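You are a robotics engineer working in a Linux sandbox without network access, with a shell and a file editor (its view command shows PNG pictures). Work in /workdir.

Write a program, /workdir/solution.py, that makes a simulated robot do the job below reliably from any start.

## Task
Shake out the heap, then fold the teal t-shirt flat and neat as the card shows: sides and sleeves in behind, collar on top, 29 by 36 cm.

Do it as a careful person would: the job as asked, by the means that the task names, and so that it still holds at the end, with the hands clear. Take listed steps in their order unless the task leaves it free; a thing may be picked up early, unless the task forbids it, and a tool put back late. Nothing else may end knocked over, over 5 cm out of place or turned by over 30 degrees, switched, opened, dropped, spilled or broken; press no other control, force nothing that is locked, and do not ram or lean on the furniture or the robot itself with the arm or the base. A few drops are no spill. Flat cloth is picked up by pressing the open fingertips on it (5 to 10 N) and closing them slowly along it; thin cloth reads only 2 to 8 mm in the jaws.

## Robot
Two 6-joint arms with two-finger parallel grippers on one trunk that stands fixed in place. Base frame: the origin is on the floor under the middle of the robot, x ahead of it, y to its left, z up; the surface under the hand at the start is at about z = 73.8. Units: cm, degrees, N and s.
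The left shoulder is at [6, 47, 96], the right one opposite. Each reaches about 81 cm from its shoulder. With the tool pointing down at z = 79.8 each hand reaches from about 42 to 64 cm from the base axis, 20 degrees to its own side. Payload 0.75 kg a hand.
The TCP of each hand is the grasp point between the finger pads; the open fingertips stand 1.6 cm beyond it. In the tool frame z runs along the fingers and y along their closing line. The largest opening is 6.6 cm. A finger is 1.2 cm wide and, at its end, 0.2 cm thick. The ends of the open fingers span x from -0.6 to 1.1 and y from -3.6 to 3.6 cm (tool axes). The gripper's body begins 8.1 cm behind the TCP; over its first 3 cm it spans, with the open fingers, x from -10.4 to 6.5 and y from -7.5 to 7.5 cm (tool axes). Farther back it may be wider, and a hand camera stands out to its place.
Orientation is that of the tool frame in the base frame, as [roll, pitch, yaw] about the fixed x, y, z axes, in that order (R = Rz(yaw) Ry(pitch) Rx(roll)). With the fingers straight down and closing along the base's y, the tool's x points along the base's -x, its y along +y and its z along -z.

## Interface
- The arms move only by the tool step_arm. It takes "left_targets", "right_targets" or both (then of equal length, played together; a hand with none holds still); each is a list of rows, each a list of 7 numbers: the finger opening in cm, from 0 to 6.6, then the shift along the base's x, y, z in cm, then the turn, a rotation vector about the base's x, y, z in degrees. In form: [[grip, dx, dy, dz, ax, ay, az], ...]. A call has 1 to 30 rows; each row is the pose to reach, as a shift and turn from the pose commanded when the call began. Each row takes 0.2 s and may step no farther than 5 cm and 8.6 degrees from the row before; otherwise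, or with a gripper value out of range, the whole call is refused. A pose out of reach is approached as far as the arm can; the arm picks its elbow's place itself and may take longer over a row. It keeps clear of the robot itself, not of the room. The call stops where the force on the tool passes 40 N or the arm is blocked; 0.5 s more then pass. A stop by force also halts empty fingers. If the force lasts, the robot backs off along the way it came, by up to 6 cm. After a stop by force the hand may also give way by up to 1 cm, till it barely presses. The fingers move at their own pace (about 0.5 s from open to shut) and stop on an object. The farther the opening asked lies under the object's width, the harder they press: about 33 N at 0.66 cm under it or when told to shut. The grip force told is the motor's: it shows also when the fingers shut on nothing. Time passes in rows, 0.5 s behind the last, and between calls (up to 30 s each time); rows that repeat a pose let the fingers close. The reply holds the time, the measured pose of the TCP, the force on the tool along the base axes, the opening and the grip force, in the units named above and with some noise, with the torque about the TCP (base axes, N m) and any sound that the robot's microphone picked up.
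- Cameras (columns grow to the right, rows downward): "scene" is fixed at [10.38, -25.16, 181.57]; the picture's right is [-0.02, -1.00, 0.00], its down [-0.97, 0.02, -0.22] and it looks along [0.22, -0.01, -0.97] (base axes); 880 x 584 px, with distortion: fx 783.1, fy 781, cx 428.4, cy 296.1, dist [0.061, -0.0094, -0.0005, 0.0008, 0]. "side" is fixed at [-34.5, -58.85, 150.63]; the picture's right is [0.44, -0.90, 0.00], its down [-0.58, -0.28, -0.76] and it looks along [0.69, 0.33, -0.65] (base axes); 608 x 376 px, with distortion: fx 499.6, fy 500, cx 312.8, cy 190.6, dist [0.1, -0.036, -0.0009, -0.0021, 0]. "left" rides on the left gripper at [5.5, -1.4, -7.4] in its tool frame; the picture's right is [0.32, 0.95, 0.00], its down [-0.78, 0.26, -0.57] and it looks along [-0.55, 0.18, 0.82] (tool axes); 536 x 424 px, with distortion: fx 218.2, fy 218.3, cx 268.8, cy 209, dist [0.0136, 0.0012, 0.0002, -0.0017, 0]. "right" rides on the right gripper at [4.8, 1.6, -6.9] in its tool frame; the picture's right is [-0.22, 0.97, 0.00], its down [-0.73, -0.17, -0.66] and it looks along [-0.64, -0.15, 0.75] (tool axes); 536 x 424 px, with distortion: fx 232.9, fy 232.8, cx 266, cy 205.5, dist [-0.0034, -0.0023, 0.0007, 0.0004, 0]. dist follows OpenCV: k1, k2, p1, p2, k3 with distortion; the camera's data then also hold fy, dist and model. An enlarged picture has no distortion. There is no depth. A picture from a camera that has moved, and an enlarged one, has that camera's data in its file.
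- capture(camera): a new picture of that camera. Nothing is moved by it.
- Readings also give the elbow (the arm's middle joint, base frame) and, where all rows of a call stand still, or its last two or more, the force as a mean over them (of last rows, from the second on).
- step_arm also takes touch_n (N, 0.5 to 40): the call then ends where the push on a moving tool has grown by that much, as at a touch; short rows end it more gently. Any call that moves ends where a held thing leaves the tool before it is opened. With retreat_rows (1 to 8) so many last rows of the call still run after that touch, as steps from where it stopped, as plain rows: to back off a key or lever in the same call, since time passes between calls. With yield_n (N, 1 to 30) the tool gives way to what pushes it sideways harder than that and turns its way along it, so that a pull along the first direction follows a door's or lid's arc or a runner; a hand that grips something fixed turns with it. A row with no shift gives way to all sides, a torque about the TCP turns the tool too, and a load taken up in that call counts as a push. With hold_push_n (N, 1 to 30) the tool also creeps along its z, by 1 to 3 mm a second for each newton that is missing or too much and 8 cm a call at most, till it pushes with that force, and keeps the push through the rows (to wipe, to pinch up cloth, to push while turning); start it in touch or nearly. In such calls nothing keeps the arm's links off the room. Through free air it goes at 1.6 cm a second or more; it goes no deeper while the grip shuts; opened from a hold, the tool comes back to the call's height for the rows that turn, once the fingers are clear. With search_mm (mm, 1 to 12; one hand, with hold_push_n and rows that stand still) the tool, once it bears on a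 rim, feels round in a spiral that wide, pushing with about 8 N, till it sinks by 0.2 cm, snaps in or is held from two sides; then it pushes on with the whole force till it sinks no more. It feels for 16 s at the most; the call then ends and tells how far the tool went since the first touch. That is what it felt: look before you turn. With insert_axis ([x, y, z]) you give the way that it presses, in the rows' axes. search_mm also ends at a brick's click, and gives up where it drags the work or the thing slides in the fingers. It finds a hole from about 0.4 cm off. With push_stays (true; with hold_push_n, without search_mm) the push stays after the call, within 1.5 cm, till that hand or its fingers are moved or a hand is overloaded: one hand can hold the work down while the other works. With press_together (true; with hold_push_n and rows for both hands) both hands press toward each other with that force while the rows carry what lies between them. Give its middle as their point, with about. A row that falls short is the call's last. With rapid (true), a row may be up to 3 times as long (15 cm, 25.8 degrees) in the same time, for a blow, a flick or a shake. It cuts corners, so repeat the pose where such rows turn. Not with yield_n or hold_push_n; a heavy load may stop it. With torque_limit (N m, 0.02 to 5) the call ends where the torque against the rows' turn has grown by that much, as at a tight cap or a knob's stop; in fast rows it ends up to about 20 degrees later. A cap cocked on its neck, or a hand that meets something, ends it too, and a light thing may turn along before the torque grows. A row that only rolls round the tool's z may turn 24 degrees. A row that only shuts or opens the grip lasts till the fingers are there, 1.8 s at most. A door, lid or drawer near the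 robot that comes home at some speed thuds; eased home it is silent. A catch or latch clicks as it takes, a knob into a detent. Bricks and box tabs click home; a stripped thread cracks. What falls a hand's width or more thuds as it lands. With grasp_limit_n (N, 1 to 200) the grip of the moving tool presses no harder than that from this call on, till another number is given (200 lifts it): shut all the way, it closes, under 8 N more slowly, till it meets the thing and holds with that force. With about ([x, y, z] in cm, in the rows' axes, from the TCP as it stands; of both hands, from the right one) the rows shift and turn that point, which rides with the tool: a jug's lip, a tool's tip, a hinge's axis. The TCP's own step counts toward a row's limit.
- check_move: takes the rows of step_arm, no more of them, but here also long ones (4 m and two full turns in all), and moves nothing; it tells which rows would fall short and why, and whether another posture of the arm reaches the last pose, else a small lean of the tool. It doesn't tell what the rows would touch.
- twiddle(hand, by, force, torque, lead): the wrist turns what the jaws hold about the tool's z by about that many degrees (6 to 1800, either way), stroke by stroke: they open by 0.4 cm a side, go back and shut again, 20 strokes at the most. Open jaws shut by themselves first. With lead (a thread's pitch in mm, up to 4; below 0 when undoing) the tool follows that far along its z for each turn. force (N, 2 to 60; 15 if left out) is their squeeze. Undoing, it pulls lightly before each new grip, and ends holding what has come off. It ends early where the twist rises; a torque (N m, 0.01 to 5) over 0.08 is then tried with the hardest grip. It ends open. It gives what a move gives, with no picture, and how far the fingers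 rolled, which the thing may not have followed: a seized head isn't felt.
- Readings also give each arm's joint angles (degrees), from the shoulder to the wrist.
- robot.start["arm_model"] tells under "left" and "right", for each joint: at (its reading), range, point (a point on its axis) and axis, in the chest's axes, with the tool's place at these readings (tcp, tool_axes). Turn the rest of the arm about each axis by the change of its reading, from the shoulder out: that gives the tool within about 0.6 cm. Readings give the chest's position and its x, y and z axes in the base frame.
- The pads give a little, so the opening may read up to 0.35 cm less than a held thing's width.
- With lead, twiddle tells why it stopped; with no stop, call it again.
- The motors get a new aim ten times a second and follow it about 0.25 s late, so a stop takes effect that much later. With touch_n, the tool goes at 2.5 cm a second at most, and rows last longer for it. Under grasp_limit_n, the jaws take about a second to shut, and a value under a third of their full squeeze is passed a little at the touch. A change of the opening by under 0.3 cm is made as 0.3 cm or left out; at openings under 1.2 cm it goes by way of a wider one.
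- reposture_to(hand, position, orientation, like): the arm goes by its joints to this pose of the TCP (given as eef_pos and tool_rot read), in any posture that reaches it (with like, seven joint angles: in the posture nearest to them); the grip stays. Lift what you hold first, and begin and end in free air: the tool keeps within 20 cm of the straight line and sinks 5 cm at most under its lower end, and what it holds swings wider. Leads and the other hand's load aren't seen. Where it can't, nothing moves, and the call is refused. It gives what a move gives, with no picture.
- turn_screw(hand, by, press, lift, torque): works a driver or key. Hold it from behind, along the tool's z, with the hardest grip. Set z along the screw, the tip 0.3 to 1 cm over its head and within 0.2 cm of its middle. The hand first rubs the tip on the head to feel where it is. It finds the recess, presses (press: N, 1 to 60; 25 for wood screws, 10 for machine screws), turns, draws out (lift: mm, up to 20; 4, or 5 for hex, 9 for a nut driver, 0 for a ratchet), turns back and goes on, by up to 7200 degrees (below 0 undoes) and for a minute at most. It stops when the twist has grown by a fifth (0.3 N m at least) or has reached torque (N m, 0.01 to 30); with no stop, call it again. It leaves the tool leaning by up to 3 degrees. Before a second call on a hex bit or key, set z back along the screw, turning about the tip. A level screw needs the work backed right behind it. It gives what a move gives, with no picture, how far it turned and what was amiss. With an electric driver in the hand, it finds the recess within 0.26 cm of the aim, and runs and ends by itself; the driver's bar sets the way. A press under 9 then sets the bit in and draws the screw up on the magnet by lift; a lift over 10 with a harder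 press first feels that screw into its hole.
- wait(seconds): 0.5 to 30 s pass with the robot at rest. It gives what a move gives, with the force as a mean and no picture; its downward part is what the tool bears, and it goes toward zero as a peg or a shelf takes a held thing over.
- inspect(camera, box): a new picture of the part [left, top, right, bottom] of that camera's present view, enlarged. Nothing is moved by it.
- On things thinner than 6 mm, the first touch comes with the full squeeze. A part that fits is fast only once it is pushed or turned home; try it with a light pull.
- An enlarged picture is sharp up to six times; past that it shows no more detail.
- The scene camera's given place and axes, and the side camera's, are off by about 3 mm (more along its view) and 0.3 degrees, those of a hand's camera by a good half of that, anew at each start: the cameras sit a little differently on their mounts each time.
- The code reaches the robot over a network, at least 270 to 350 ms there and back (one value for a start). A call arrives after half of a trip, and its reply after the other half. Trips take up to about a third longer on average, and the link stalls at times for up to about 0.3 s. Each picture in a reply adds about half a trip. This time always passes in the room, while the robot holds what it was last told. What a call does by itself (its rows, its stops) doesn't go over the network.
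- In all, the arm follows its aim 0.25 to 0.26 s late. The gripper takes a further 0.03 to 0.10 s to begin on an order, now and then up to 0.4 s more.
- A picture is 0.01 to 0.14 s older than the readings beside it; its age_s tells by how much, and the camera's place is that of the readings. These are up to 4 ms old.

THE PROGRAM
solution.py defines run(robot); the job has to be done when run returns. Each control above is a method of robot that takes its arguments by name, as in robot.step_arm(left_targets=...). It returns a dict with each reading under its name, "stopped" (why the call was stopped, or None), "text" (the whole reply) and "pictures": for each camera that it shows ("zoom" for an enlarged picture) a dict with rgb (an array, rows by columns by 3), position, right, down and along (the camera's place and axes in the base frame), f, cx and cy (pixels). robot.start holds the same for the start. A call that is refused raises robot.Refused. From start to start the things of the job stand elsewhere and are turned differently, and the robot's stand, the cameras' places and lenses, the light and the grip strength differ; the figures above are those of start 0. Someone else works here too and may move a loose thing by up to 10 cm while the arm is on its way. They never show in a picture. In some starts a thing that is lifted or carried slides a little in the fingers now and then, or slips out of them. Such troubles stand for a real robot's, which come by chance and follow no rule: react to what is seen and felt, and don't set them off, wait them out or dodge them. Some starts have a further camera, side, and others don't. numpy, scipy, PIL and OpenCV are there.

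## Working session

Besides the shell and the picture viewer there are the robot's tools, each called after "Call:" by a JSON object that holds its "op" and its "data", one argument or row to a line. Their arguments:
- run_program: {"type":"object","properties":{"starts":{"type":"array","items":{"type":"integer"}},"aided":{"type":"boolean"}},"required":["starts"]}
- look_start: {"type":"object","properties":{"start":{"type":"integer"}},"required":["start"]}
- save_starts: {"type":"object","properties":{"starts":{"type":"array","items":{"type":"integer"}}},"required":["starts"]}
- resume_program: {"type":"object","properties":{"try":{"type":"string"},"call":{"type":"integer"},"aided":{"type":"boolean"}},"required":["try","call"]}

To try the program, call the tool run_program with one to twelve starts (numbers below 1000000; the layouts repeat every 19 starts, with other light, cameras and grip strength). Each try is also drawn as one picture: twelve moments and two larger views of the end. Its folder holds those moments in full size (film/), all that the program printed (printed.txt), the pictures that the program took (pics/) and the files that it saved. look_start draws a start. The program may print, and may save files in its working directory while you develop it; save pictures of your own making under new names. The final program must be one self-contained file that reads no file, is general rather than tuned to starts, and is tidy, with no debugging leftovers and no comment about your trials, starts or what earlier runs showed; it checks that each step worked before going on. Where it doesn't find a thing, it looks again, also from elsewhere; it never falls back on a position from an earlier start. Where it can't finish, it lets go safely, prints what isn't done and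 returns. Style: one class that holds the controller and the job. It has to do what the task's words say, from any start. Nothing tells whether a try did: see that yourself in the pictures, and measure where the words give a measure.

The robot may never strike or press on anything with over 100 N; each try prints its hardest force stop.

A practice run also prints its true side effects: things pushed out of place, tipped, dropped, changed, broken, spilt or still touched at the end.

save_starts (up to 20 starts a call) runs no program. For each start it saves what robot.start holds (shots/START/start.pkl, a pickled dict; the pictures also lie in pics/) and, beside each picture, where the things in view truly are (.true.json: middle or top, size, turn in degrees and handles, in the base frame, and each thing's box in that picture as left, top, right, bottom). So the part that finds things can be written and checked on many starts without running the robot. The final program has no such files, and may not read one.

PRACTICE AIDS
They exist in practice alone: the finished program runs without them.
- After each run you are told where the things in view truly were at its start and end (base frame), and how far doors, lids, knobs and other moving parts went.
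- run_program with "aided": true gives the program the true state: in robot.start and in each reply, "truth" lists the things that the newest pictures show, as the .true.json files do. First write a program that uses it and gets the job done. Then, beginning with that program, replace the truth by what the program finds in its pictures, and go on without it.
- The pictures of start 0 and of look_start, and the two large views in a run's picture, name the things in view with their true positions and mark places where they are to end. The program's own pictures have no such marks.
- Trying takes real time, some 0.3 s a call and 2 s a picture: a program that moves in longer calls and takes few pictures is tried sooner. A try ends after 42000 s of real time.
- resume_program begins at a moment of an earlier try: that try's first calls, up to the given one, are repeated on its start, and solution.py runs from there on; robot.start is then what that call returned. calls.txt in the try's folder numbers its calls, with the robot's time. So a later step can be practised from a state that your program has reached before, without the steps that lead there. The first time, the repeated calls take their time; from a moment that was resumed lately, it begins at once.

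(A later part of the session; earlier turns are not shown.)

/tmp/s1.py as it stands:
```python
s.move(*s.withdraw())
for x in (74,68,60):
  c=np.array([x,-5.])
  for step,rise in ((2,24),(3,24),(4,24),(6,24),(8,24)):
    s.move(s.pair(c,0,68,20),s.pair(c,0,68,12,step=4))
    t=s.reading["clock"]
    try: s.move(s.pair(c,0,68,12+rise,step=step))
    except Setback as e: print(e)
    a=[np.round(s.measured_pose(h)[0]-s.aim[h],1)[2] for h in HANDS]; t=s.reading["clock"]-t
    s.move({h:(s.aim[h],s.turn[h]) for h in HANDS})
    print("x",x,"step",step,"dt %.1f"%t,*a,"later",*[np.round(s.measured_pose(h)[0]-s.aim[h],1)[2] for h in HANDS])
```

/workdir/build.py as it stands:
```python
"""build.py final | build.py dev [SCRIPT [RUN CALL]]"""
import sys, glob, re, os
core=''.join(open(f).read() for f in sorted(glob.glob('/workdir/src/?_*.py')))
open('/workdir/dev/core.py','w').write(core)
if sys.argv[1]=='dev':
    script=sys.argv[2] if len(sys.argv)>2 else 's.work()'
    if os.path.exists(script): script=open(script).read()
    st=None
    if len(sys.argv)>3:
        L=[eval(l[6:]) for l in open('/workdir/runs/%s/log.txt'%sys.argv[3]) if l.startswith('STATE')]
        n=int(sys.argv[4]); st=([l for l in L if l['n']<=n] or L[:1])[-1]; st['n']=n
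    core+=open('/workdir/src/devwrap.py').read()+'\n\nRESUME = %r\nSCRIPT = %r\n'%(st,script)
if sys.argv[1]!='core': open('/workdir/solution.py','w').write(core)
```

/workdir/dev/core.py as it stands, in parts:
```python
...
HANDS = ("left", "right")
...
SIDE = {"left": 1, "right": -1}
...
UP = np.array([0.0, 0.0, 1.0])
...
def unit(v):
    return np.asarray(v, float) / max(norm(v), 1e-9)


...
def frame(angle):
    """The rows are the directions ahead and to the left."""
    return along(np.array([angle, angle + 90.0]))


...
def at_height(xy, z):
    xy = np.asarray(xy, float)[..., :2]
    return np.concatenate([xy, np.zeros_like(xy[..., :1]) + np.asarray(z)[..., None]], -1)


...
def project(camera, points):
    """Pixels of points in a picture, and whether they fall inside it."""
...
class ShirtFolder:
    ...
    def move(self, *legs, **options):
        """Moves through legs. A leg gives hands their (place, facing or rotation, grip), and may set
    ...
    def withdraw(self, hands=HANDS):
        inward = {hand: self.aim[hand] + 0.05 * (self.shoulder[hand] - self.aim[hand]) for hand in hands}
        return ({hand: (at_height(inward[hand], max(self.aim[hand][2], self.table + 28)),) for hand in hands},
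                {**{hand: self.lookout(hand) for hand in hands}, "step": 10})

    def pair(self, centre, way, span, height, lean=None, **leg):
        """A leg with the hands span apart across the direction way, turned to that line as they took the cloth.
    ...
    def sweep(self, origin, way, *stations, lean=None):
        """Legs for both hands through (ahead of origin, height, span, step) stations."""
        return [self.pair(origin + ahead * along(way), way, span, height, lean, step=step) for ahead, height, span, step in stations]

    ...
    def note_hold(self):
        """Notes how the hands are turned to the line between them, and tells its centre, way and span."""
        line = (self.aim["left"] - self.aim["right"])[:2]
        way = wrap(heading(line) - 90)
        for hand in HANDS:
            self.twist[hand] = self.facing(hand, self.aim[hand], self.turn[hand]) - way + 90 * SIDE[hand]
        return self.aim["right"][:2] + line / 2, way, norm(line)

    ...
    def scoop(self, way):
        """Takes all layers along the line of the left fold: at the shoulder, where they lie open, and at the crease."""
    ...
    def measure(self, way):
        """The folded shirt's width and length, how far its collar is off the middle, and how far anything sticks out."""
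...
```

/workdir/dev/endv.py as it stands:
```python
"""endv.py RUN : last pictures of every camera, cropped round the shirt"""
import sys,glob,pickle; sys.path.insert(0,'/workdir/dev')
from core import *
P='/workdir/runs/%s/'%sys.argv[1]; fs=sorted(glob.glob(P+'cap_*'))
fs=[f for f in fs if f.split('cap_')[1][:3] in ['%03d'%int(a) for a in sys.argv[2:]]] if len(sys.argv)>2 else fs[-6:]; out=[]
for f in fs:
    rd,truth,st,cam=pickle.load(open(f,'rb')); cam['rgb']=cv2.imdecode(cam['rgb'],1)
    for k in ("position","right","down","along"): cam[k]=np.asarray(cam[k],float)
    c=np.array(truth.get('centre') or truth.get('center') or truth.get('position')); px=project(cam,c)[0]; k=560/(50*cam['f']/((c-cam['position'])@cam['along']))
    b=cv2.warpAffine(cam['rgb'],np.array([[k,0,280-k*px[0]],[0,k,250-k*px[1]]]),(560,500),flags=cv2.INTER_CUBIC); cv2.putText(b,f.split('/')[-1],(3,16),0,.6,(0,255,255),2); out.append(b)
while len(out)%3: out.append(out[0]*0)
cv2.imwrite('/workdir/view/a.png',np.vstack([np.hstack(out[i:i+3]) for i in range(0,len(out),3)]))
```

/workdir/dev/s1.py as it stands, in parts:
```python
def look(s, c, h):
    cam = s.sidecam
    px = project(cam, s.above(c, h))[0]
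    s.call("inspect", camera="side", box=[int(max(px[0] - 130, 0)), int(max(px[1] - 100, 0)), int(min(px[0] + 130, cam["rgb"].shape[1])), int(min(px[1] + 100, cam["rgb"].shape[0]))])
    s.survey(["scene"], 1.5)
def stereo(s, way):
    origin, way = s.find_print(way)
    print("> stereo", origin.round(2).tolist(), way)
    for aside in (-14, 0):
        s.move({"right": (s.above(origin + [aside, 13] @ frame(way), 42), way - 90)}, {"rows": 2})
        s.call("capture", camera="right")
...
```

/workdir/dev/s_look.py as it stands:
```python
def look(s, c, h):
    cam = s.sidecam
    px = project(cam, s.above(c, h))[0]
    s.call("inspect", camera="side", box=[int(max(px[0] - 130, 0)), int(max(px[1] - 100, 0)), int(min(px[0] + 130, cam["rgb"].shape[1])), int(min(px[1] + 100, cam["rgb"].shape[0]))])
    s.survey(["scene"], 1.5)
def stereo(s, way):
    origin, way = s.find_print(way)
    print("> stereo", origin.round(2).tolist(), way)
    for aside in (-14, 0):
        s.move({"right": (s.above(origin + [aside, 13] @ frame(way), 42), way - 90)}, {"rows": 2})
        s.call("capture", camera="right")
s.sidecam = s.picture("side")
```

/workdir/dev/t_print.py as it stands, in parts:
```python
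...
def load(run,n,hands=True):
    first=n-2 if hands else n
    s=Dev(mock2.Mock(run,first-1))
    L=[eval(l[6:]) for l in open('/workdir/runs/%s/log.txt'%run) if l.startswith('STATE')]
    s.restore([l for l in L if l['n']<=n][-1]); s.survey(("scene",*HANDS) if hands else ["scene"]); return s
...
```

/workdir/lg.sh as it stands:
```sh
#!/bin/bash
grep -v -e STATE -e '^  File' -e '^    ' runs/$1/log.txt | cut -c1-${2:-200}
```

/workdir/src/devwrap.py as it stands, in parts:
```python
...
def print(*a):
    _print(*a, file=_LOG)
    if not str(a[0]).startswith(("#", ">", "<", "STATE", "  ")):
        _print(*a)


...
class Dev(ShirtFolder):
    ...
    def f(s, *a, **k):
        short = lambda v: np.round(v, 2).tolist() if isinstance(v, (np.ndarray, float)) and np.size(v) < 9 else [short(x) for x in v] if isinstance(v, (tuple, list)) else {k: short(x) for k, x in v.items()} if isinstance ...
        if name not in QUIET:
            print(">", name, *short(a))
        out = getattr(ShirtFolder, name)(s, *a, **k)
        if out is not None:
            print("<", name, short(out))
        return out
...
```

View /workdir/view/a.png

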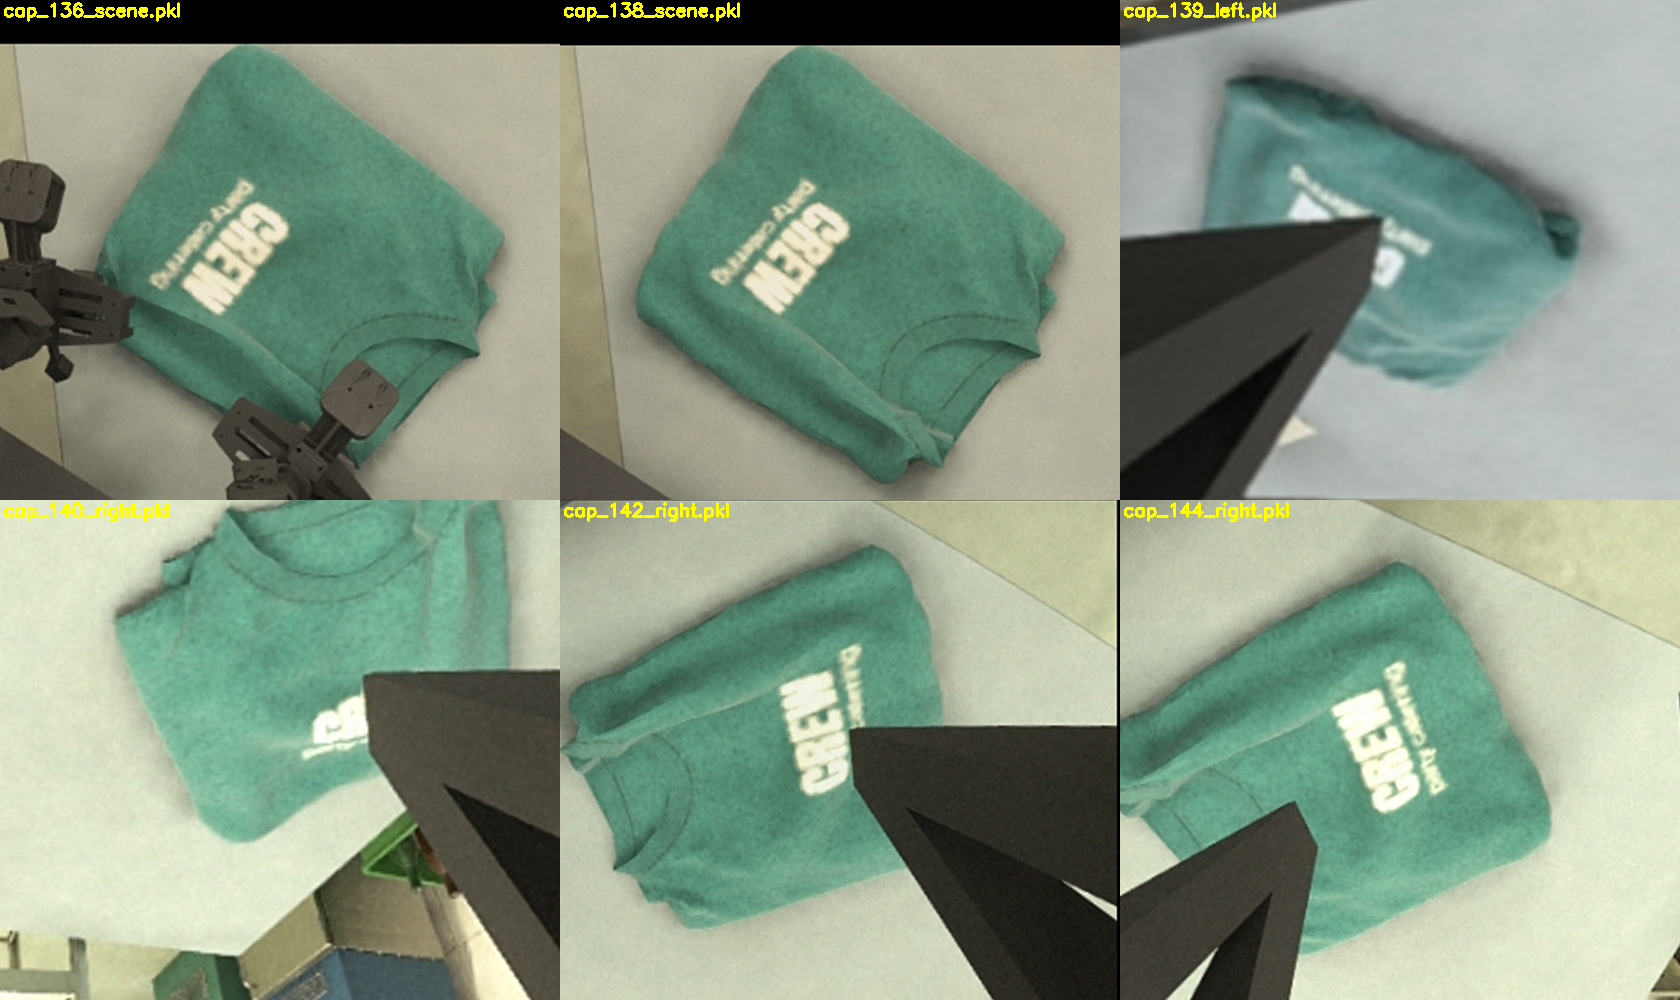

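```bash
cd /workdir && cat dev/s_look.py - > dev/s1.py <<'E'
s.scoop(22.0)
centre, way, rest = s.note_hold(); span = rest + 2.5
s.move(*s.sweep(centre, way, (0, 12, rest + 1, 3), (0, 35, span, 6)))
edge, way = np.array([41.0, -7.0]), 0.0
def leg(p, span, lean=None, skew=0, step=4):
    l = s.pair(edge + [p[0], 0], way, span, p[1], lean, step=step)
    for h in HANDS: l[h] = l[h][0] - SIDE[h] * skew * UP, l[h][1]
    return l
T = [(None, 0.7, 1.2, [(27, 25), (14, 15), (2, 6)]), (-20, 2.5, 1.2, [(27, 25), (14, 15), (2, 6)]), (None, 2.5, 1.2, [(27, 25), (16, 14), (5, 4)])]
for lean, slack, skew, back in T:
    s.move(*s.sweep(edge, way, *[(-4, h, span, 7) for h in (54, 50, 56)]), {"rows": 2},
           *[leg(p, span, None, skew) for p in [(-4, 50.5), (8, 45), (21, 37), (30, 28)]],
           *[leg(p, span, lean if p[1] < 16 else None, skew * p[1] / 28) for p in back], leg((back[-1][0] - 8, 3), rest + slack, lean, 0, 2))
    print("> down"); look(s, edge + [6, 0], 3)
    if back is not T[-1][3]: s.move(s.pair(edge + [8, 0], way, span, 25, step=6))
line = unit((s.aim["left"] - s.aim["right"]) * [1, 1, 0])
s.move({h: (s.aim[h] - 1.2 * UP, s.turn[h]) for h in HANDS} | {"rows": 2},
       {h: (s.aim[h] - 1.2 * UP, s.turn[h], 1.5) for h in HANDS},
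       {h: (s.aim[h] - 1.2 * UP + 2 * SIDE[h] * line, s.turn[h], 5.5) for h in HANDS} | {"rows": 6})
print("> down"); look(s, edge + [6, 0], 3)
s.move({h: (s.aim[h] + 5 * UP,) for h in HANDS} | {"step": 2}, *s.withdraw())
print("END", np.round(s.measure(90.0), 1), round(s.truth["top_z"] - s.table, 1))
stereo(s, 90.0)
E
python3 build.py dev dev/s1.py 035_start8 98 && python3 dev/mock2.py 037_start8 98 | head
```

```text
   MOCK short left 26 [62.8  6.9 93.2] None
   MOCK short left 27 [60.2  6.9 91.3] None
   MOCK short left 28 [57.6  6.9 89.4] None
   MOCK short left 29 [55.   6.9 87.4] None
   MOCK short right 27 [ 60.2 -20.9  92.9] None
   MOCK short right 28 [ 57.6 -20.9  90.8] None
   MOCK short right 29 [ 55.  -20.9  88.7] None
   MOCK short left 0 [52.   6.9 85.3] None
   MOCK short left 1 [49.   6.9 83.1] None
   MOCK short left 2 [46.   6.9 81. ] None
```

Call:
{"op": "resume_program", "data": {
  "try": "035_start8",
  "call": 98,
  "aided": true
}}

```text
start 8: the program ran to its end; ended at 311 s after 48 calls; force stops 0; side effects: none; picture: runs/038_start8/film.png
truly, at the start (base frame, cm): teal t-shirt middle [36.6, -7.2, 77.5], its own corners (two of the hem, then the upper outer ends) [[29.8, -0.7, 73.5], [38.7, -6.8, 73.2], [21.9, -9.5, 74.2], [36.6, 1.9, 73.2]], the middle of its top edge [41.4, -17.6, 73.5], 12% lying open; folding card middle [32.0, -56.7, 82.9], turned -118.0 degrees
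truly, at the end (base frame, cm): teal t-shirt middle [50.7, -6.3, 74.2], its own corners (two of the hem, then the upper outer ends) [[66.1, -24.6, 73.2], [42.2, -23.4, 73.4], [53.2, -9.9, 73.6], [57.5, -12.0, 73.2]], the middle of its top edge [44.6, -22.1, 74.4], 33% lying open
END [34.7 34.  -3.7  0.6] 4.4
```

```bash
cd /workdir; ./lg.sh 038_start8 190 | grep -v -e '^#[0-9]* \(left\|right\|side\)' | tail -28; python3 dev/endv.py 038_start8 $(ls runs/038_start8/cap*scene* | tail -5 | sed 's/.*cap_\(...\).*/\1/') $(ls runs/038_start8/cap*right* | tail -2 | head -1| sed 's/.*cap_\(...\).*/\1/')
```

```text
#125 step_arm 11/438 t=278.7 | l [59.9 5.9 89.8] e[24.9 -0.8 13.8] F[0.2 -5.6 -3.4] w0.38 g33 | r [52.1 -20.1 85.8] e[17.1 0.7 9.7] F[7.7 5.4 -0.4] w0.38 g33 !! left hand out of reach, appro
#126 step_arm 11/449 t=279.8 | l [58.6 6.1 90.1] e[23.6 -0.6 14.0] F[-2.4 -2.9 -2.3] w0.38 g33 | r [50.8 -19.9 85.0] e[15.8 0.8 9.0] F[6.8 6.7 -1.1] w0.38 g32 !! left hand out of reach, appr
#127 step_arm 11/460 t=280.8 | l [55.0 6.4 88.6] e[20.0 -0.3 12.5] F[-3.1 -3.4 -1.1] w0.38 g33 | r [48.1 -20.0 83.2] e[13.1 0.7 7.1] F[5.9 6.3 -0.3] w0.38 g33 !! left hand out of reach, appr
#128 step_arm 33/492 t=283.4 | l [36.0 7.9 76.5] e[1.0 1.2 0.4] F[4.1 -8.2 3.6] w0.38 g33 | r [34.5 -20.2 76.3] e[-0.5 0.5 0.2] F[1.5 7.5 -0.6] w0.38 g33
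> down
#130 scene 7/504
   TRUTH [[64.8, -24.2, 73.6], [38.5, -23.1, 73.2], [47.6, -8.3, 73.4], [55.4, -13.0, 73.2]] neck [41.6, -22.2, 73.8] open 0.34 top 77.6
#131 step_arm 23/527 t=286.2 | l [49.5 7.6 96.4] e[0.5 0.8 -1.7] F[1.2 -3.9 -0.4] w0.38 g33 | r [48.3 -19.8 98.0] e[-0.7 1.0 -0.1] F[-3.1 0.8 -1.6] w0.38 g33
#132 step_arm 60/587 t=293.2 | l [54.8 7.8 83.1] e[0.6 1.0 -1.0] F[3.0 -5.2 -0.4] w0.35 g33 | r [53.8 -19.9 84.9] e[-0.5 0.8 -0.2] F[2.0 4.3 -1.0] w0.38 g33
#133 step_arm 27/613 t=295.6 | l [39.0 7.9 76.4] e[1.0 1.2 0.3] F[3.4 -7.7 3.2] w0.38 g32 | r [37.5 -20.1 76.3] e[-0.5 0.6 0.2] F[2.3 7.4 -0.6] w0.38 g33
> down
#135 scene 8/627
   TRUTH [[66.1, -24.6, 73.2], [42.4, -23.9, 73.4], [53.1, -10.0, 73.6], [57.5, -12.0, 73.2]] neck [44.8, -22.5, 74.4] open 0.32 top 78.3
#136 step_arm 39/666 t=299.4 | l [38.9 9.9 75.4] e[0.9 1.2 0.5] F[1.6 -4.5 5.1] w5.50 g1 | r [37.6 -22.6 75.0] e[-0.4 0.2 0.1] F[1.8 3.6 0.3] w5.53 g1
> down
#138 scene 5/675
   TRUTH [[66.1, -24.6, 73.2], [42.3, -23.7, 73.4], [53.1, -10.0, 73.6], [57.5, -12.0, 73.2]] neck [44.7, -22.4, 74.4] open 0.32 top 77.4
#139 step_arm 18/692 t=304.0 | l [49.7 46.0 117.6] e[1.7 2.0 0.5] F[-2.7 0.1 -1.9] w6.47 g0 | r [48.3 -52.1 117.6] e[0.3 -0.1 0.5] F[-2.8 0.6 -2.3] w6.60 g0
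> measure 90.0
#140 scene 1/693
   TRUTH [[66.1, -24.6, 73.2], [42.2, -23.4, 73.4], [53.2, -9.9, 73.6], [57.5, -12.0, 73.2]] neck [44.6, -22.1, 74.4] open 0.33 top 77.5
< find_print [[47.78, -3.51], 77.0]
< measure [34.72, 34.04, -3.68, 0.65]
END [34.7 34.  -3.7  0.6] 4.4
< find_print [[47.78, -3.51], 77.0]
> stereo [47.78, -3.51] 77.0
#143 step_arm 2/697 t=308.6 | r [31.9 -14.2 115.5] e[-0.0 0.1 0.4] F[-1.8 -2.8 -2.0] w6.60 g0
#145 step_arm 1/698 t=310.6 | r [35.0 -0.7 115.2] e[-0.1 -0.1 0.1] F[-2.7 -3.8 -2.7] w6.60 g0
```

View /workdir/view/a.png

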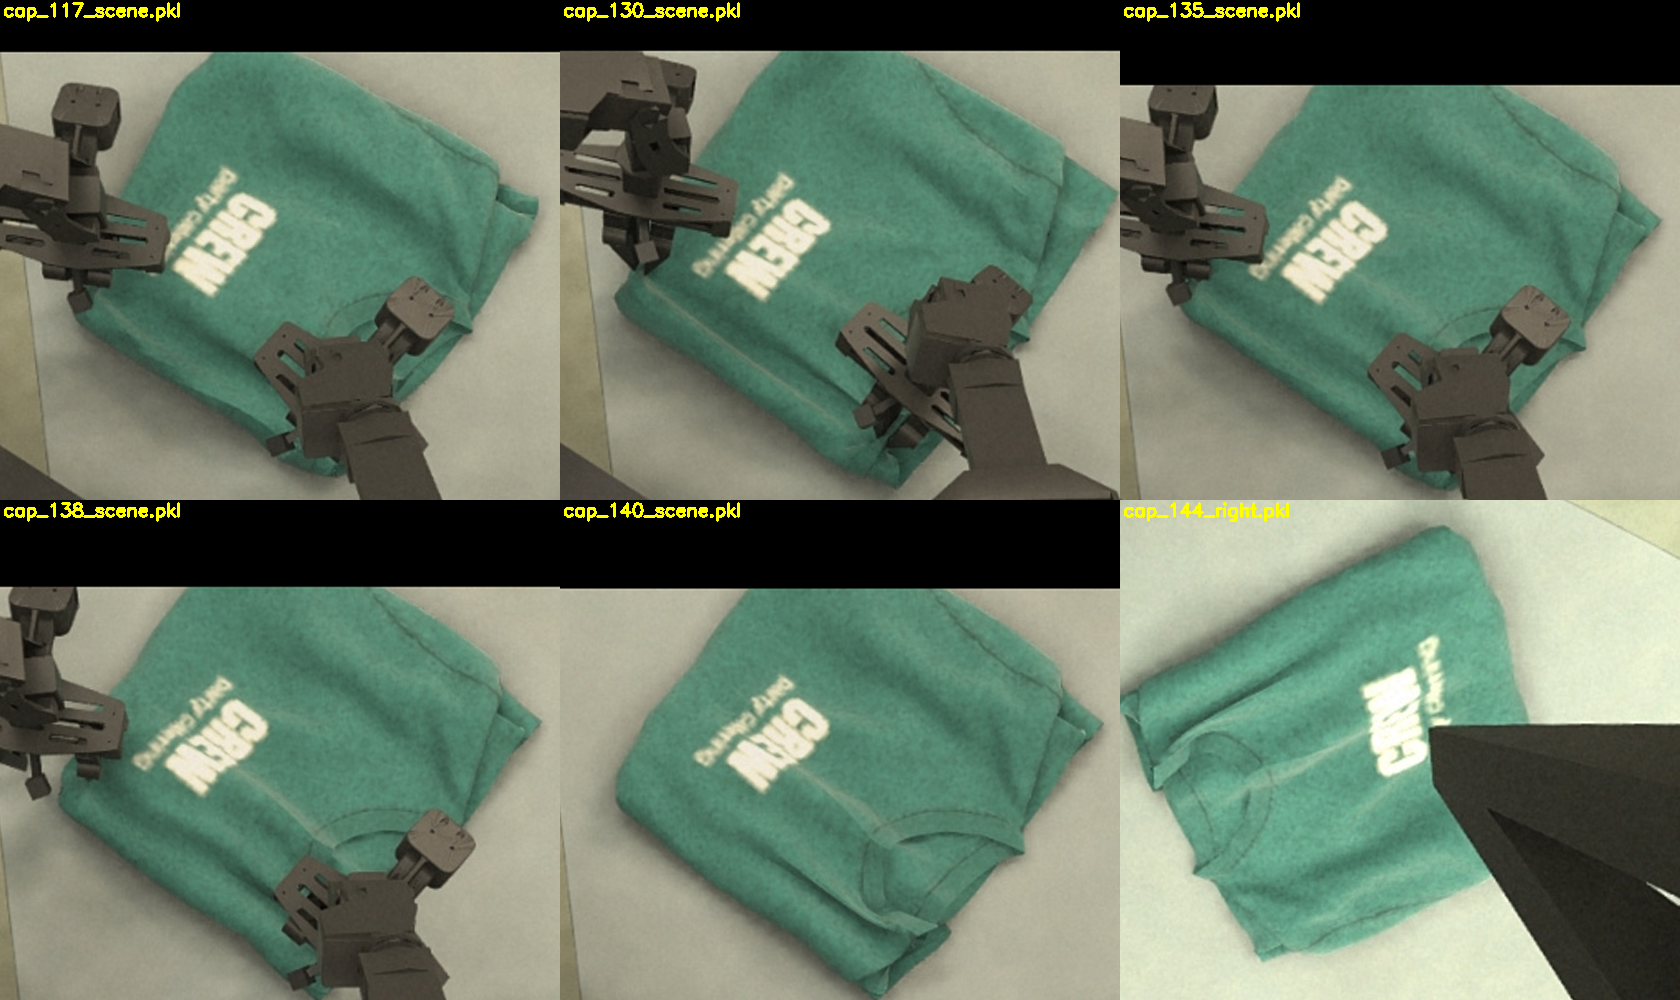

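```bash
cd /workdir && for r in 037 038; do ./lg.sh ${r}_start8 185 | grep -v -e '^#[0-9]* \(left\|right\|side\|scene\)' | sed -n 3,26p; echo; done
```

```text
< find_print [[53.14, -9.89], 24.5]
#103 step_arm 3/8 t=235.1 | l [58.7 5.9 79.5] e[-1.0 -0.5 0.9] F[-1.0 0.4 0.8] w4.40 g0 | r [34.1 -5.9 79.9] e[-0.2 0.3 0.4] F[0.5 0.3 1.2] w6.60 g0
< offset_seen [-1.2, -0.4]
< offset_seen [0.6, -1.0]
#106 step_arm 3/13 t=237.8 | l [57.4 5.7 76.4] e[-1.0 -0.3 0.9] F[-0.8 -0.1 0.8] w4.40 g0 | r [34.5 -6.9 76.9] e[-0.3 0.3 0.4] F[0.1 1.0 0.4] w6.60 g0
#107 step_arm 28/40 t=240.2 | l [59.3 5.5 75.0] e[0.9 -0.5 -1.4] F[-3.4 2.9 2.7] w4.40 g0 | r [34.8 -7.2 74.9] e[-0.0 -0.1 -2.0] F[-8.1 -10.2 15.0] w6.60 g0
#108 step_arm 29/69 t=242.6 | l [59.2 5.6 74.9] e[0.7 -0.4 -0.1] F[-0.6 1.4 6.7] w4.40 g0 | r [34.8 -7.3 74.9] e[-0.1 -0.1 0.0] F[-1.6 -3.6 5.1] w6.60 g0
#109 step_arm 41/110 t=246.0 | l [58.6 5.2 74.9] e[-0.6 -0.4 -0.0] F[2.0 -1.8 5.3] w0.42 g33 | r [36.7 -6.3 74.7] e[0.3 0.2 -0.1] F[-1.2 -1.9 3.7] w0.47 g11
#110 step_arm 18/128 t=247.5 | l [58.0 5.6 77.7] e[-0.5 0.4 -2.2] F[3.6 -3.6 -2.5] w0.42 g33 | r [36.5 -6.8 78.2] e[-0.2 -0.5 -1.5] F[0.0 0.7 -1.5] w0.45 g8
#111 step_arm 23/151 t=249.0 | r [36.5 -6.8 78.4] e[-0.2 -0.5 -1.3] F[2.0 1.5 -1.9] w0.40 g14
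#112 step_arm 21/172 t=250.6 | r [36.5 -6.9 78.4] e[-0.1 -0.6 -1.3] F[0.9 -0.4 -2.0] w0.35 g33
< note_hold [[47.62, -0.57], -62.22, 24.72]
#113 step_arm 43/214 t=253.4 | l [59.1 4.5 105.4] e[-0.6 -1.3 -2.7] F[-2.7 -2.3 -1.1] w0.42 g34 | r [36.5 -6.8 108.1] e[0.9 0.1 0.0] F[-0.3 -2.0 -3.4] w0.35 g33
#114 step_arm 34/248 t=256.1 | l [37.4 6.6 129.0] e[0.4 0.0 -0.1] F[-2.0 2.4 -4.5] w0.40 g33 | r [37.4 -20.2 129.4] e[0.4 0.4 0.3] F[-1.6 -0.9 -2.4] w0.35 g33
#115 step_arm 42/290 t=260.0 | l [71.1 6.7 100.1] e[0.1 0.1 -1.0] F[-3.7 1.6 -0.6] w0.40 g33 | r [71.1 -20.0 100.7] e[0.1 0.6 -0.4] F[-1.3 0.4 -0.2] w0.35 g34
> turn
   TRUTH [[60.9, -18.5, 73.3], [69.5, -17.7, 87.1], [67.5, -9.7, 77.6], [59.1, -8.0, 73.2]] neck [72.9, -22.5, 94.7] open 0.16 top 103.3
#118 step_arm 60/359 t=265.7 | l [33.4 6.1 76.5] e[0.4 0.4 0.4] F[1.2 -0.8 1.1] w0.40 g33 | r [33.3 -19.6 76.7] e[0.3 0.1 0.6] F[0.6 0.3 2.9] w0.35 g34
> down
   TRUTH [[51.4, -19.2, 73.2], [42.9, -18.4, 73.3], [47.1, -8.6, 73.4], [51.1, -8.5, 73.2]] neck [40.0, -22.4, 73.7] open 0.31 top 78.0
#121 step_arm 27/397 t=268.5 | l [48.8 6.7 97.8] e[-0.2 0.1 -0.3] F[-2.9 1.3 -1.2] w0.40 g33 | r [48.9 -20.0 97.8] e[-0.1 0.6 -0.2] F[-2.5 0.2 -0.8] w0.35 g33
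#122 step_arm 29/426 t=271.2 | l [37.4 6.7 128.9] e[0.4 0.1 -0.2] F[-2.5 2.4 -3.9] w0.40 g33 | r [37.4 -20.1 129.4] e[0.4 0.6 0.3] F[0.9 0.9 1.2] w0.35 g33
#123 step_arm 31/457 t=274.6 | l [68.1 6.9 103.3] e[0.1 0.3 -0.7] F[-2.7 2.0 -1.0] w0.40 g33 | r [67.9 -20.0 103.3] e[-0.1 0.6 -0.7] F[-4.9 -1.6 -1.9] w0.35 g33
> turn

< find_print [[53.14, -9.89], 24.5]
#103 step_arm 3/8 t=235.2 | l [58.7 6.0 79.5] e[-0.9 -0.4 0.9] F[-1.0 0.4 0.8] w4.40 g0 | r [34.1 -5.9 79.9] e[-0.2 0.3 0.5] F[0.5 0.3 1.2] w6.60 g0
< offset_seen [-1.2, -0.2]
< offset_seen [0.6, -1.0]
#106 step_arm 4/13 t=237.8 | l [57.4 6.0 76.3] e[-1.1 -0.2 0.8] F[-1.3 0.4 0.9] w4.40 g0 | r [34.6 -6.9 76.9] e[-0.3 0.3 0.4] F[0.2 1.0 0.4] w6.60 g0
#107 step_arm 24/37 t=240.3 | l [59.2 5.4 75.0] e[0.7 -0.8 -1.3] F[-3.5 2.8 2.3] w4.40 g0 | r [34.8 -7.2 74.9] e[-0.1 -0.0 -1.9] F[-5.9 -7.8 11.6] w6.60 g0
#108 step_arm 27/64 t=242.7 | l [59.0 5.6 74.9] e[0.6 -0.6 -0.1] F[-3.1 2.2 4.8] w4.40 g0 | r [34.8 -7.2 74.9] e[-0.1 -0.0 0.0] F[-3.7 -4.9 6.4] w6.60 g0
#109 step_arm 34/98 t=246.2 | l [58.9 5.4 74.9] e[-0.1 -0.2 -0.0] F[-0.2 -1.4 5.8] w0.42 g33 | r [36.8 -6.2 74.5] e[0.4 0.2 -0.3] F[-0.5 -0.2 5.5] w0.55 g8
#110 step_arm 14/112 t=247.6 | l [58.4 5.9 77.5] e[-0.5 0.5 -2.4] F[2.8 -3.8 -2.1] w0.42 g33 | r [36.5 -6.8 78.2] e[-0.3 -0.6 -1.3] F[1.4 1.4 -1.8] w0.50 g6
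#111 step_arm 19/131 t=249.2 | r [36.6 -6.8 78.3] e[-0.2 -0.6 -1.2] F[2.3 2.4 -1.0] w0.45 g14
#112 step_arm 17/148 t=250.8 | r [36.6 -6.8 78.3] e[-0.2 -0.6 -1.2] F[1.9 1.6 -1.9] w0.38 g33
< note_hold [[47.85, -0.41], -62.16, 24.97]
#113 step_arm 31/179 t=253.6 | l [59.3 4.7 105.1] e[-0.7 -1.3 -3.0] F[-3.7 -2.1 -1.8] w0.42 g33 | r [36.5 -6.9 107.6] e[0.8 -0.1 -0.5] F[2.4 -0.5 -2.3] w0.40 g33
#114 step_arm 70/248 t=260.5 | l [54.6 6.7 85.4] e[-0.4 -0.0 -2.0] F[3.5 -4.8 -1.1] w0.40 g33 | r [54.8 -20.1 87.6] e[-0.2 0.7 -1.2] F[1.6 2.7 -0.8] w0.38 g33
#115 step_arm 35/284 t=263.1 | l [35.6 6.5 76.0] e[0.6 0.6 -0.1] F[3.8 -3.3 6.0] w0.40 g33 | r [34.9 -19.9 75.9] e[-0.1 -0.1 -0.2] F[2.8 2.7 -0.4] w0.38 g33
> down
   TRUTH [[62.1, -23.3, 73.2], [39.6, -22.9, 73.2], [48.9, -9.0, 73.8], [51.5, -12.4, 73.2]] neck [42.4, -21.9, 74.4] open 0.3 top 78.1
#118 step_arm 29/327 t=265.9 | l [48.8 6.6 96.9] e[-0.2 -0.1 -1.2] F[-1.7 -0.1 0.1] w0.40 g33 | r [48.7 -20.1 98.1] e[-0.3 0.7 -0.0] F[-2.9 -0.6 -1.3] w0.38 g33
#119 step_arm 51/378 t=272.2 | l [65.3 7.0 94.2] e[10.3 0.3 6.7] F[0.3 -0.7 1.0] w0.38 g33 | r [62.8 -20.7 94.6] e[7.8 0.0 5.9] F[-2.6 -1.4 0.1] w0.38 g33 !! left hand out of reach, app
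#120 step_arm 8/386 t=273.2 | l [64.9 7.1 93.7] e[29.9 0.3 17.6] F[-1.4 0.7 -0.8] w0.38 g33 | r [62.7 -20.7 94.6] e[27.7 0.0 18.5] F[-2.3 -0.6 -0.9] w0.38 g33 !! left hand out of reach,
#121 step_arm 10/395 t=274.4 | l [64.4 7.0 91.7] e[29.4 0.3 15.6] F[1.8 -1.9 -1.7] w0.38 g33 | r [60.0 -20.5 90.9] e[25.0 0.2 14.8] F[4.7 3.3 -0.3] w0.38 g33 !! left hand out of reach, 
#122 step_arm 11/406 t=275.4 | l [63.8 6.7 91.4] e[28.8 0.0 15.3] F[2.1 -2.7 -2.1] w0.38 g33 | r [57.4 -20.4 89.6] e[22.4 0.3 13.5] F[4.1 3.6 -1.8] w0.38 g33 !! left hand out of reach, 
#123 step_arm 10/416 t=276.5 | l [62.2 6.3 90.8] e[27.2 -0.4 14.7] F[3.5 -5.4 -1.0] w0.38 g33 | r [55.0 -20.2 87.7] e[20.0 0.6 11.6] F[7.4 5.7 0.6] w0.38 g33 !! left hand out of reach, 
#124 step_arm 12/427 t=277.7 | l [61.0 5.8 92.7] e[26.0 -0.9 16.6] F[-3.9 -2.2 -0.5] w0.38 g34 | r [53.3 -20.1 86.8] e[18.3 0.7 10.7] F[6.9 5.5 0.5] w0.38 g33 !! left hand out of reach,
```

```bash
cd /workdir && ls runs/038_start8/film runs/037_start8/film; python3 - <<'E'
import cv2,numpy as np,glob
fs=sorted(glob.glob('runs/038_start8/film/*'))[8:11]+sorted(glob.glob('runs/037_start8/film/*'))[8:11]
ims=[cv2.imread(f) for f in fs]; print(ims[0].shape)
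ims=[cv2.resize(i,(620,int(620*i.shape[0]/i.shape[1]))) for i in ims]
cv2.imwrite('view/a.png',np.vstack([np.hstack(ims[:3]),np.hstack(ims[3:])]))
E
```

```text
runs/037_start8/film:
00_223s.png
01_229s.png
02_243s.png
03_256s.png
04_261s.png
05_266s.png
06_275s.png
07_281s.png
08_290s.png
09_295s.png
10_300s.png
11_307s.png

runs/038_start8/film:
00_223s.png
01_229s.png
02_243s.png
03_260s.png
04_264s.png
05_279s.png
06_279s.png
07_284s.png
08_296s.png
09_300s.png
10_304s.png
11_311s.png
(400, 640, 3)
```

View /workdir/view/a.png

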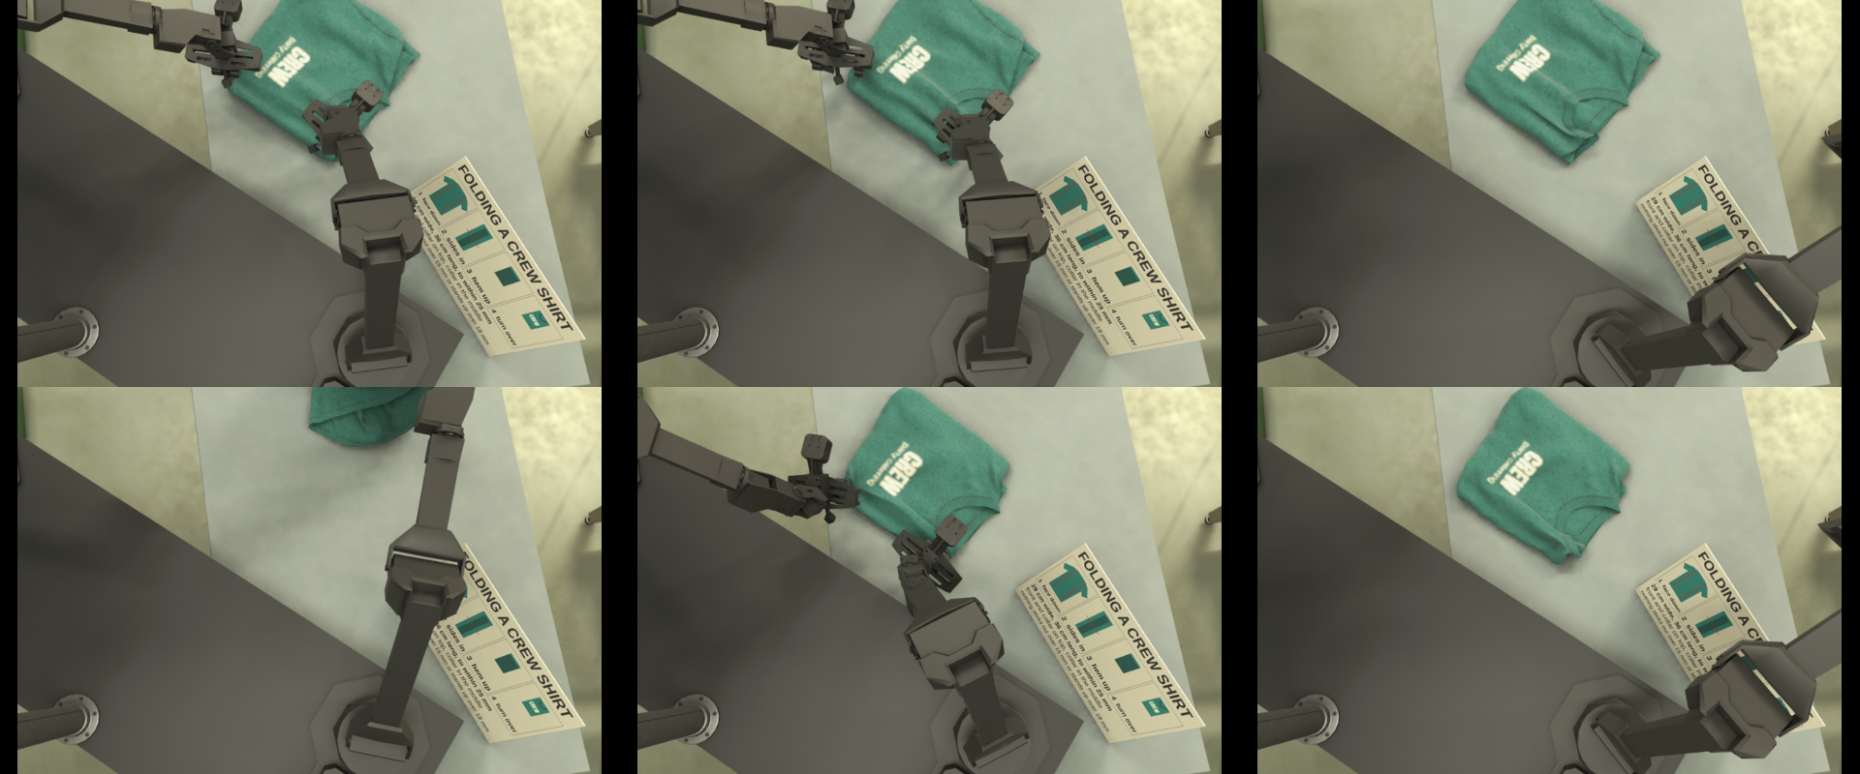

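```bash
cd /workdir && cat > dev/scoops.py <<'E'
import sys,glob,re,numpy as np
sys.path.insert(0,'/workdir/dev'); from core import frame
for P in [p for r in sys.argv[1:] for p in sorted(glob.glob('/workdir/runs/%s_*/'%r))]:
    L=open(P+'log.txt').read().split('\n')
    for i in [i for i,l in enumerate(L) if l.startswith('> scoop')]:
        M=L[i:]; e=[j for j,l in enumerate(M) if l.startswith(('END','SET'))]; M=M[:e[0]+1] if e else M
        T=[l for l in M if 'TRUTH' in l]; F=[eval(l[13:]) for l in M if l.startswith('< find_print')]
        if len(F)<2: continue
        def loc(t,f):
            c=np.array(eval(re.search(r'TRUTH (.*) neck',t)[1])+[eval(re.search(r'neck (\[.*?\])',t)[1])])[:,:2]
            return (c-f[0])@frame(f[1]).T
        a,b=loc(T[0],F[0]),loc(T[-1],F[-1])
        S=[l for l in M if l.startswith('#') and re.search(r'\| r .* w0\.',l)]; pre=[l for l in M[:M.index(S[0])] if l.startswith('#') and '| r' in l][-1]
        r=lambda l:re.search(r'\| r \[(.*?)\] e\[.*?\] F\[(.*?)\] w(\S+) g(\d+)',l)
        p0,p1=r(pre),r(S[0]); tcp=(np.array(p0[1].split(),float)[:2]+eval([l for l in M if l.startswith('< offset_seen')][1][14:])*np.array(-1)-F[0][0])@frame(F[0][1]).T
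        o=np.argsort(a[:2,1]); hem=np.interp(tcp[1],a[o,1],a[o,0])
        print('%-12s hem-tcp %5.1f neck %5.1f %4.1f| z %s>%s Fz %4s>%4s w %s g%-2s >%s | hem before %5.1f %5.1f after %5.1f %5.1f top0 %s %s'%(P.split('/')[-2],hem-tcp[0],*a[4],p0[1].split()[2],p1[1].split()[2],p0[2].split()[2],p1[2].split()[2],p1[3],p1[4],r(S[-1])[3],*a[o,0],*b[o,0],T[0].split()[-1],M[-1][:44]))
E
python3 dev/scoops.py 028 029 030 031 032 033 034 035 036 037 038
```

```text
031_start0   hem-tcp  -0.9 neck -18.1  0.1| z 75.9>75.7 Fz 11.9> 3.2 w 0.62 g13 >0.40 | hem before -17.1 -14.3 after -10.1 -11.2 top0 78.4 
032_start0   hem-tcp   0.3 neck -18.3  0.8| z 75.9>75.7 Fz 10.6> 2.6 w 0.65 g15 >0.40 | hem before -15.0 -13.6 after -10.8 -10.9 top0 77.4 
033_start12  hem-tcp   2.1 neck -18.1 -0.3| z 76.7>76.7 Fz 13.1> 3.0 w 0.72 g6  >0.36 | hem before -14.9 -18.6 after -24.8 -21.0 top0 78.7 END [27.1 36.1 -0.2  0.2] 3.8 285
033_start15  hem-tcp   2.1 neck -17.1 -0.4| z 76.4>76.3 Fz 10.8> 5.0 w 0.49 g6  >0.32 | hem before -18.1  -9.7 after -12.9  -9.8 top0 77.8 END [30.7 33.8 -0.3  0.5] 4.2 384
033_start3   hem-tcp   2.8 neck -18.1  2.6| z 75.7>75.6 Fz  6.2> 4.4 w 0.80 g14 >0.49 | hem before -16.5 -11.6 after -14.0 -10.7 top0 77.7 END [30.1 36.5 -2.   0.2] 4.8 352
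033_start5   hem-tcp   4.7 neck -18.5 -2.3| z 76.2>75.9 Fz  9.5> 3.0 w 0.73 g9  >0.52 | hem before -16.7  -6.6 after  -7.8  -8.5 top0 78.3 END [29.9 36.9 -0.6  0.6] 5.4 474
033_start7   hem-tcp   0.8 neck -19.2 -2.0| z 76.2>76.1 Fz 12.1> 3.5 w 0.44 g33 >0.44 | hem before  -9.9 -15.3 after -11.2 -17.4 top0 77.6 END [27.9 35.9 -1.5  1. ] 5.5 520
033_start9   hem-tcp   1.5 neck -17.5  4.2| z 75.6>75.4 Fz  6.8> 3.3 w 0.40 g8  >0.25 | hem before -18.6 -15.4 after   1.5  11.5 top0 76.9 END [29.1 35.7  0.3  0.6] 6.2 324
035_start0   hem-tcp   5.9 neck -18.8  2.0| z 75.9>75.8 Fz 14.8> 4.3 w 0.55 g7  >0.35 | hem before -13.4  -8.9 after   9.4  22.5 top0 78.0 END [35.  46.7 -0.3  7.2] 5.1 217
035_start2   hem-tcp   0.1 neck -16.3  1.2| z 75.6>75.5 Fz 11.7> 4.0 w 0.68 g14 >0.46 | hem before -18.4 -14.7 after -18.9 -15.9 top0 77.3 END [34.2 34.5 -1.6  2.4] 4.3 408
035_start35  hem-tcp   2.2 neck -18.2 -0.4| z 75.2>75.1 Fz  8.1> 4.6 w 0.54 g6  >0.37 | hem before -20.6 -10.6 after -18.6 -14.3 top0 77.5 END [27.1 36.3 -0.3  1.3] 4.6 245
035_start4   hem-tcp   5.5 neck -18.4 -2.1| z 76.6>76.2 Fz  9.2> 3.9 w 0.27 g33 >0.26 | hem before  -9.3  -7.1 after  11.8  20.9 top0 78.1 END [29.  44.1 -0.6  0.7] 6.6 300
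035_start8   hem-tcp   0.6 neck -17.9  1.0| z 74.9>74.6 Fz 15.6> 4.3 w 0.40 g12 >0.30 | hem before -14.0 -15.7 after -14.0 -14.5 top0 77.2 END [32.6 34.8 -1.4  2.4] 5.8 264
036_start8   hem-tcp   0.4 neck -17.9  1.0| z 74.9>74.7 Fz  5.2> 3.4 w 0.45 g8  >0.35 | hem before -14.0 -15.8 after -12.8 -15.0 top0 77.2 END [24.7 35.5  3.1  1.7] 6.2
037_start8   hem-tcp   0.6 neck -17.9  1.0| z 74.9>74.7 Fz  5.1> 3.7 w 0.47 g11 >0.35 | hem before -14.0 -15.7 after -13.4 -13.5 top0 77.2 END [30.3 34.9 -2.1  0.5] 5.1
038_start8   hem-tcp   0.6 neck -17.9  1.0| z 74.9>74.5 Fz  6.4> 5.5 w 0.55 g8  >0.38 | hem before -14.0 -15.7 after -16.4 -20.6 top0 77.2 END [34.7 34.  -3.7  0.6] 4.4
```

```bash
cd /workdir && cat dev/t_cov.py | head -30; python3 - <<'E'
import sys,pickle; sys.path.insert(0,'dev')
from core import *
for k in range(38):
    st=pickle.load(open('shots/%d/start.pkl'%k,'rb')); cam=st['pictures']['scene']
    for a in ("position","right","down","along"): cam[a]=np.asarray(cam[a],float)
    xs=np.arange(25,100.); out=[]
    for y in (20,10,0,-10,-20,-30):
        ok=project(cam,at_height(np.c_[xs,xs*0+y],75))[1]; out.append(int(xs[ok].max()) if ok.any() else 0)
    if min(out[1:5])<72: print(k,out,cam['position'].round())
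E
```

```text
import sys,pickle,numpy as np,cv2; sys.path.insert(0,'/workdir/dev')
from core import *
acc=np.zeros(MAP_SHAPE)
for k in range(38):
    st=pickle.load(open('/workdir/shots/%d/start.pkl'%k,'rb')); c=st['pictures']['scene']
    for key in ("position", "right", "down", "along"): c[key]=np.asarray(c[key],float)
    ins=project(c,at_height(GRID,74.))[1]; acc+=ins
    f=lambda y:GRID[...,0][ins&(abs(GRID[...,1]-y)<.2)].max() if (ins&(abs(GRID[...,1]-y)<.2)).any() else 0
    print(k,c['position'].round(0),[round(f(y)) for y in (25,10,-5,-30)], round(GRID[...,1][ins&(abs(GRID[...,0]-40)<.2)].max()),end=' | ')
7 [57, 58, 60, 61, 62, 63] [ 54. -14. 179.]
8 [51, 57, 64, 70, 76, 83] [ 11. -32. 182.]
24 [31, 40, 48, 56, 64, 73] [ 45.   3. 175.]
27 [55, 70, 84, 99, 99, 99] [ 14. -33. 183.]
35 [36, 46, 55, 64, 74, 83] [ 53.   5. 172.]
36 [79, 77, 75, 73, 71, 69] [ 18. -16. 179.]
37 [0, 0, 89, 92, 95, 97] [ 36.   8. 174.]
```

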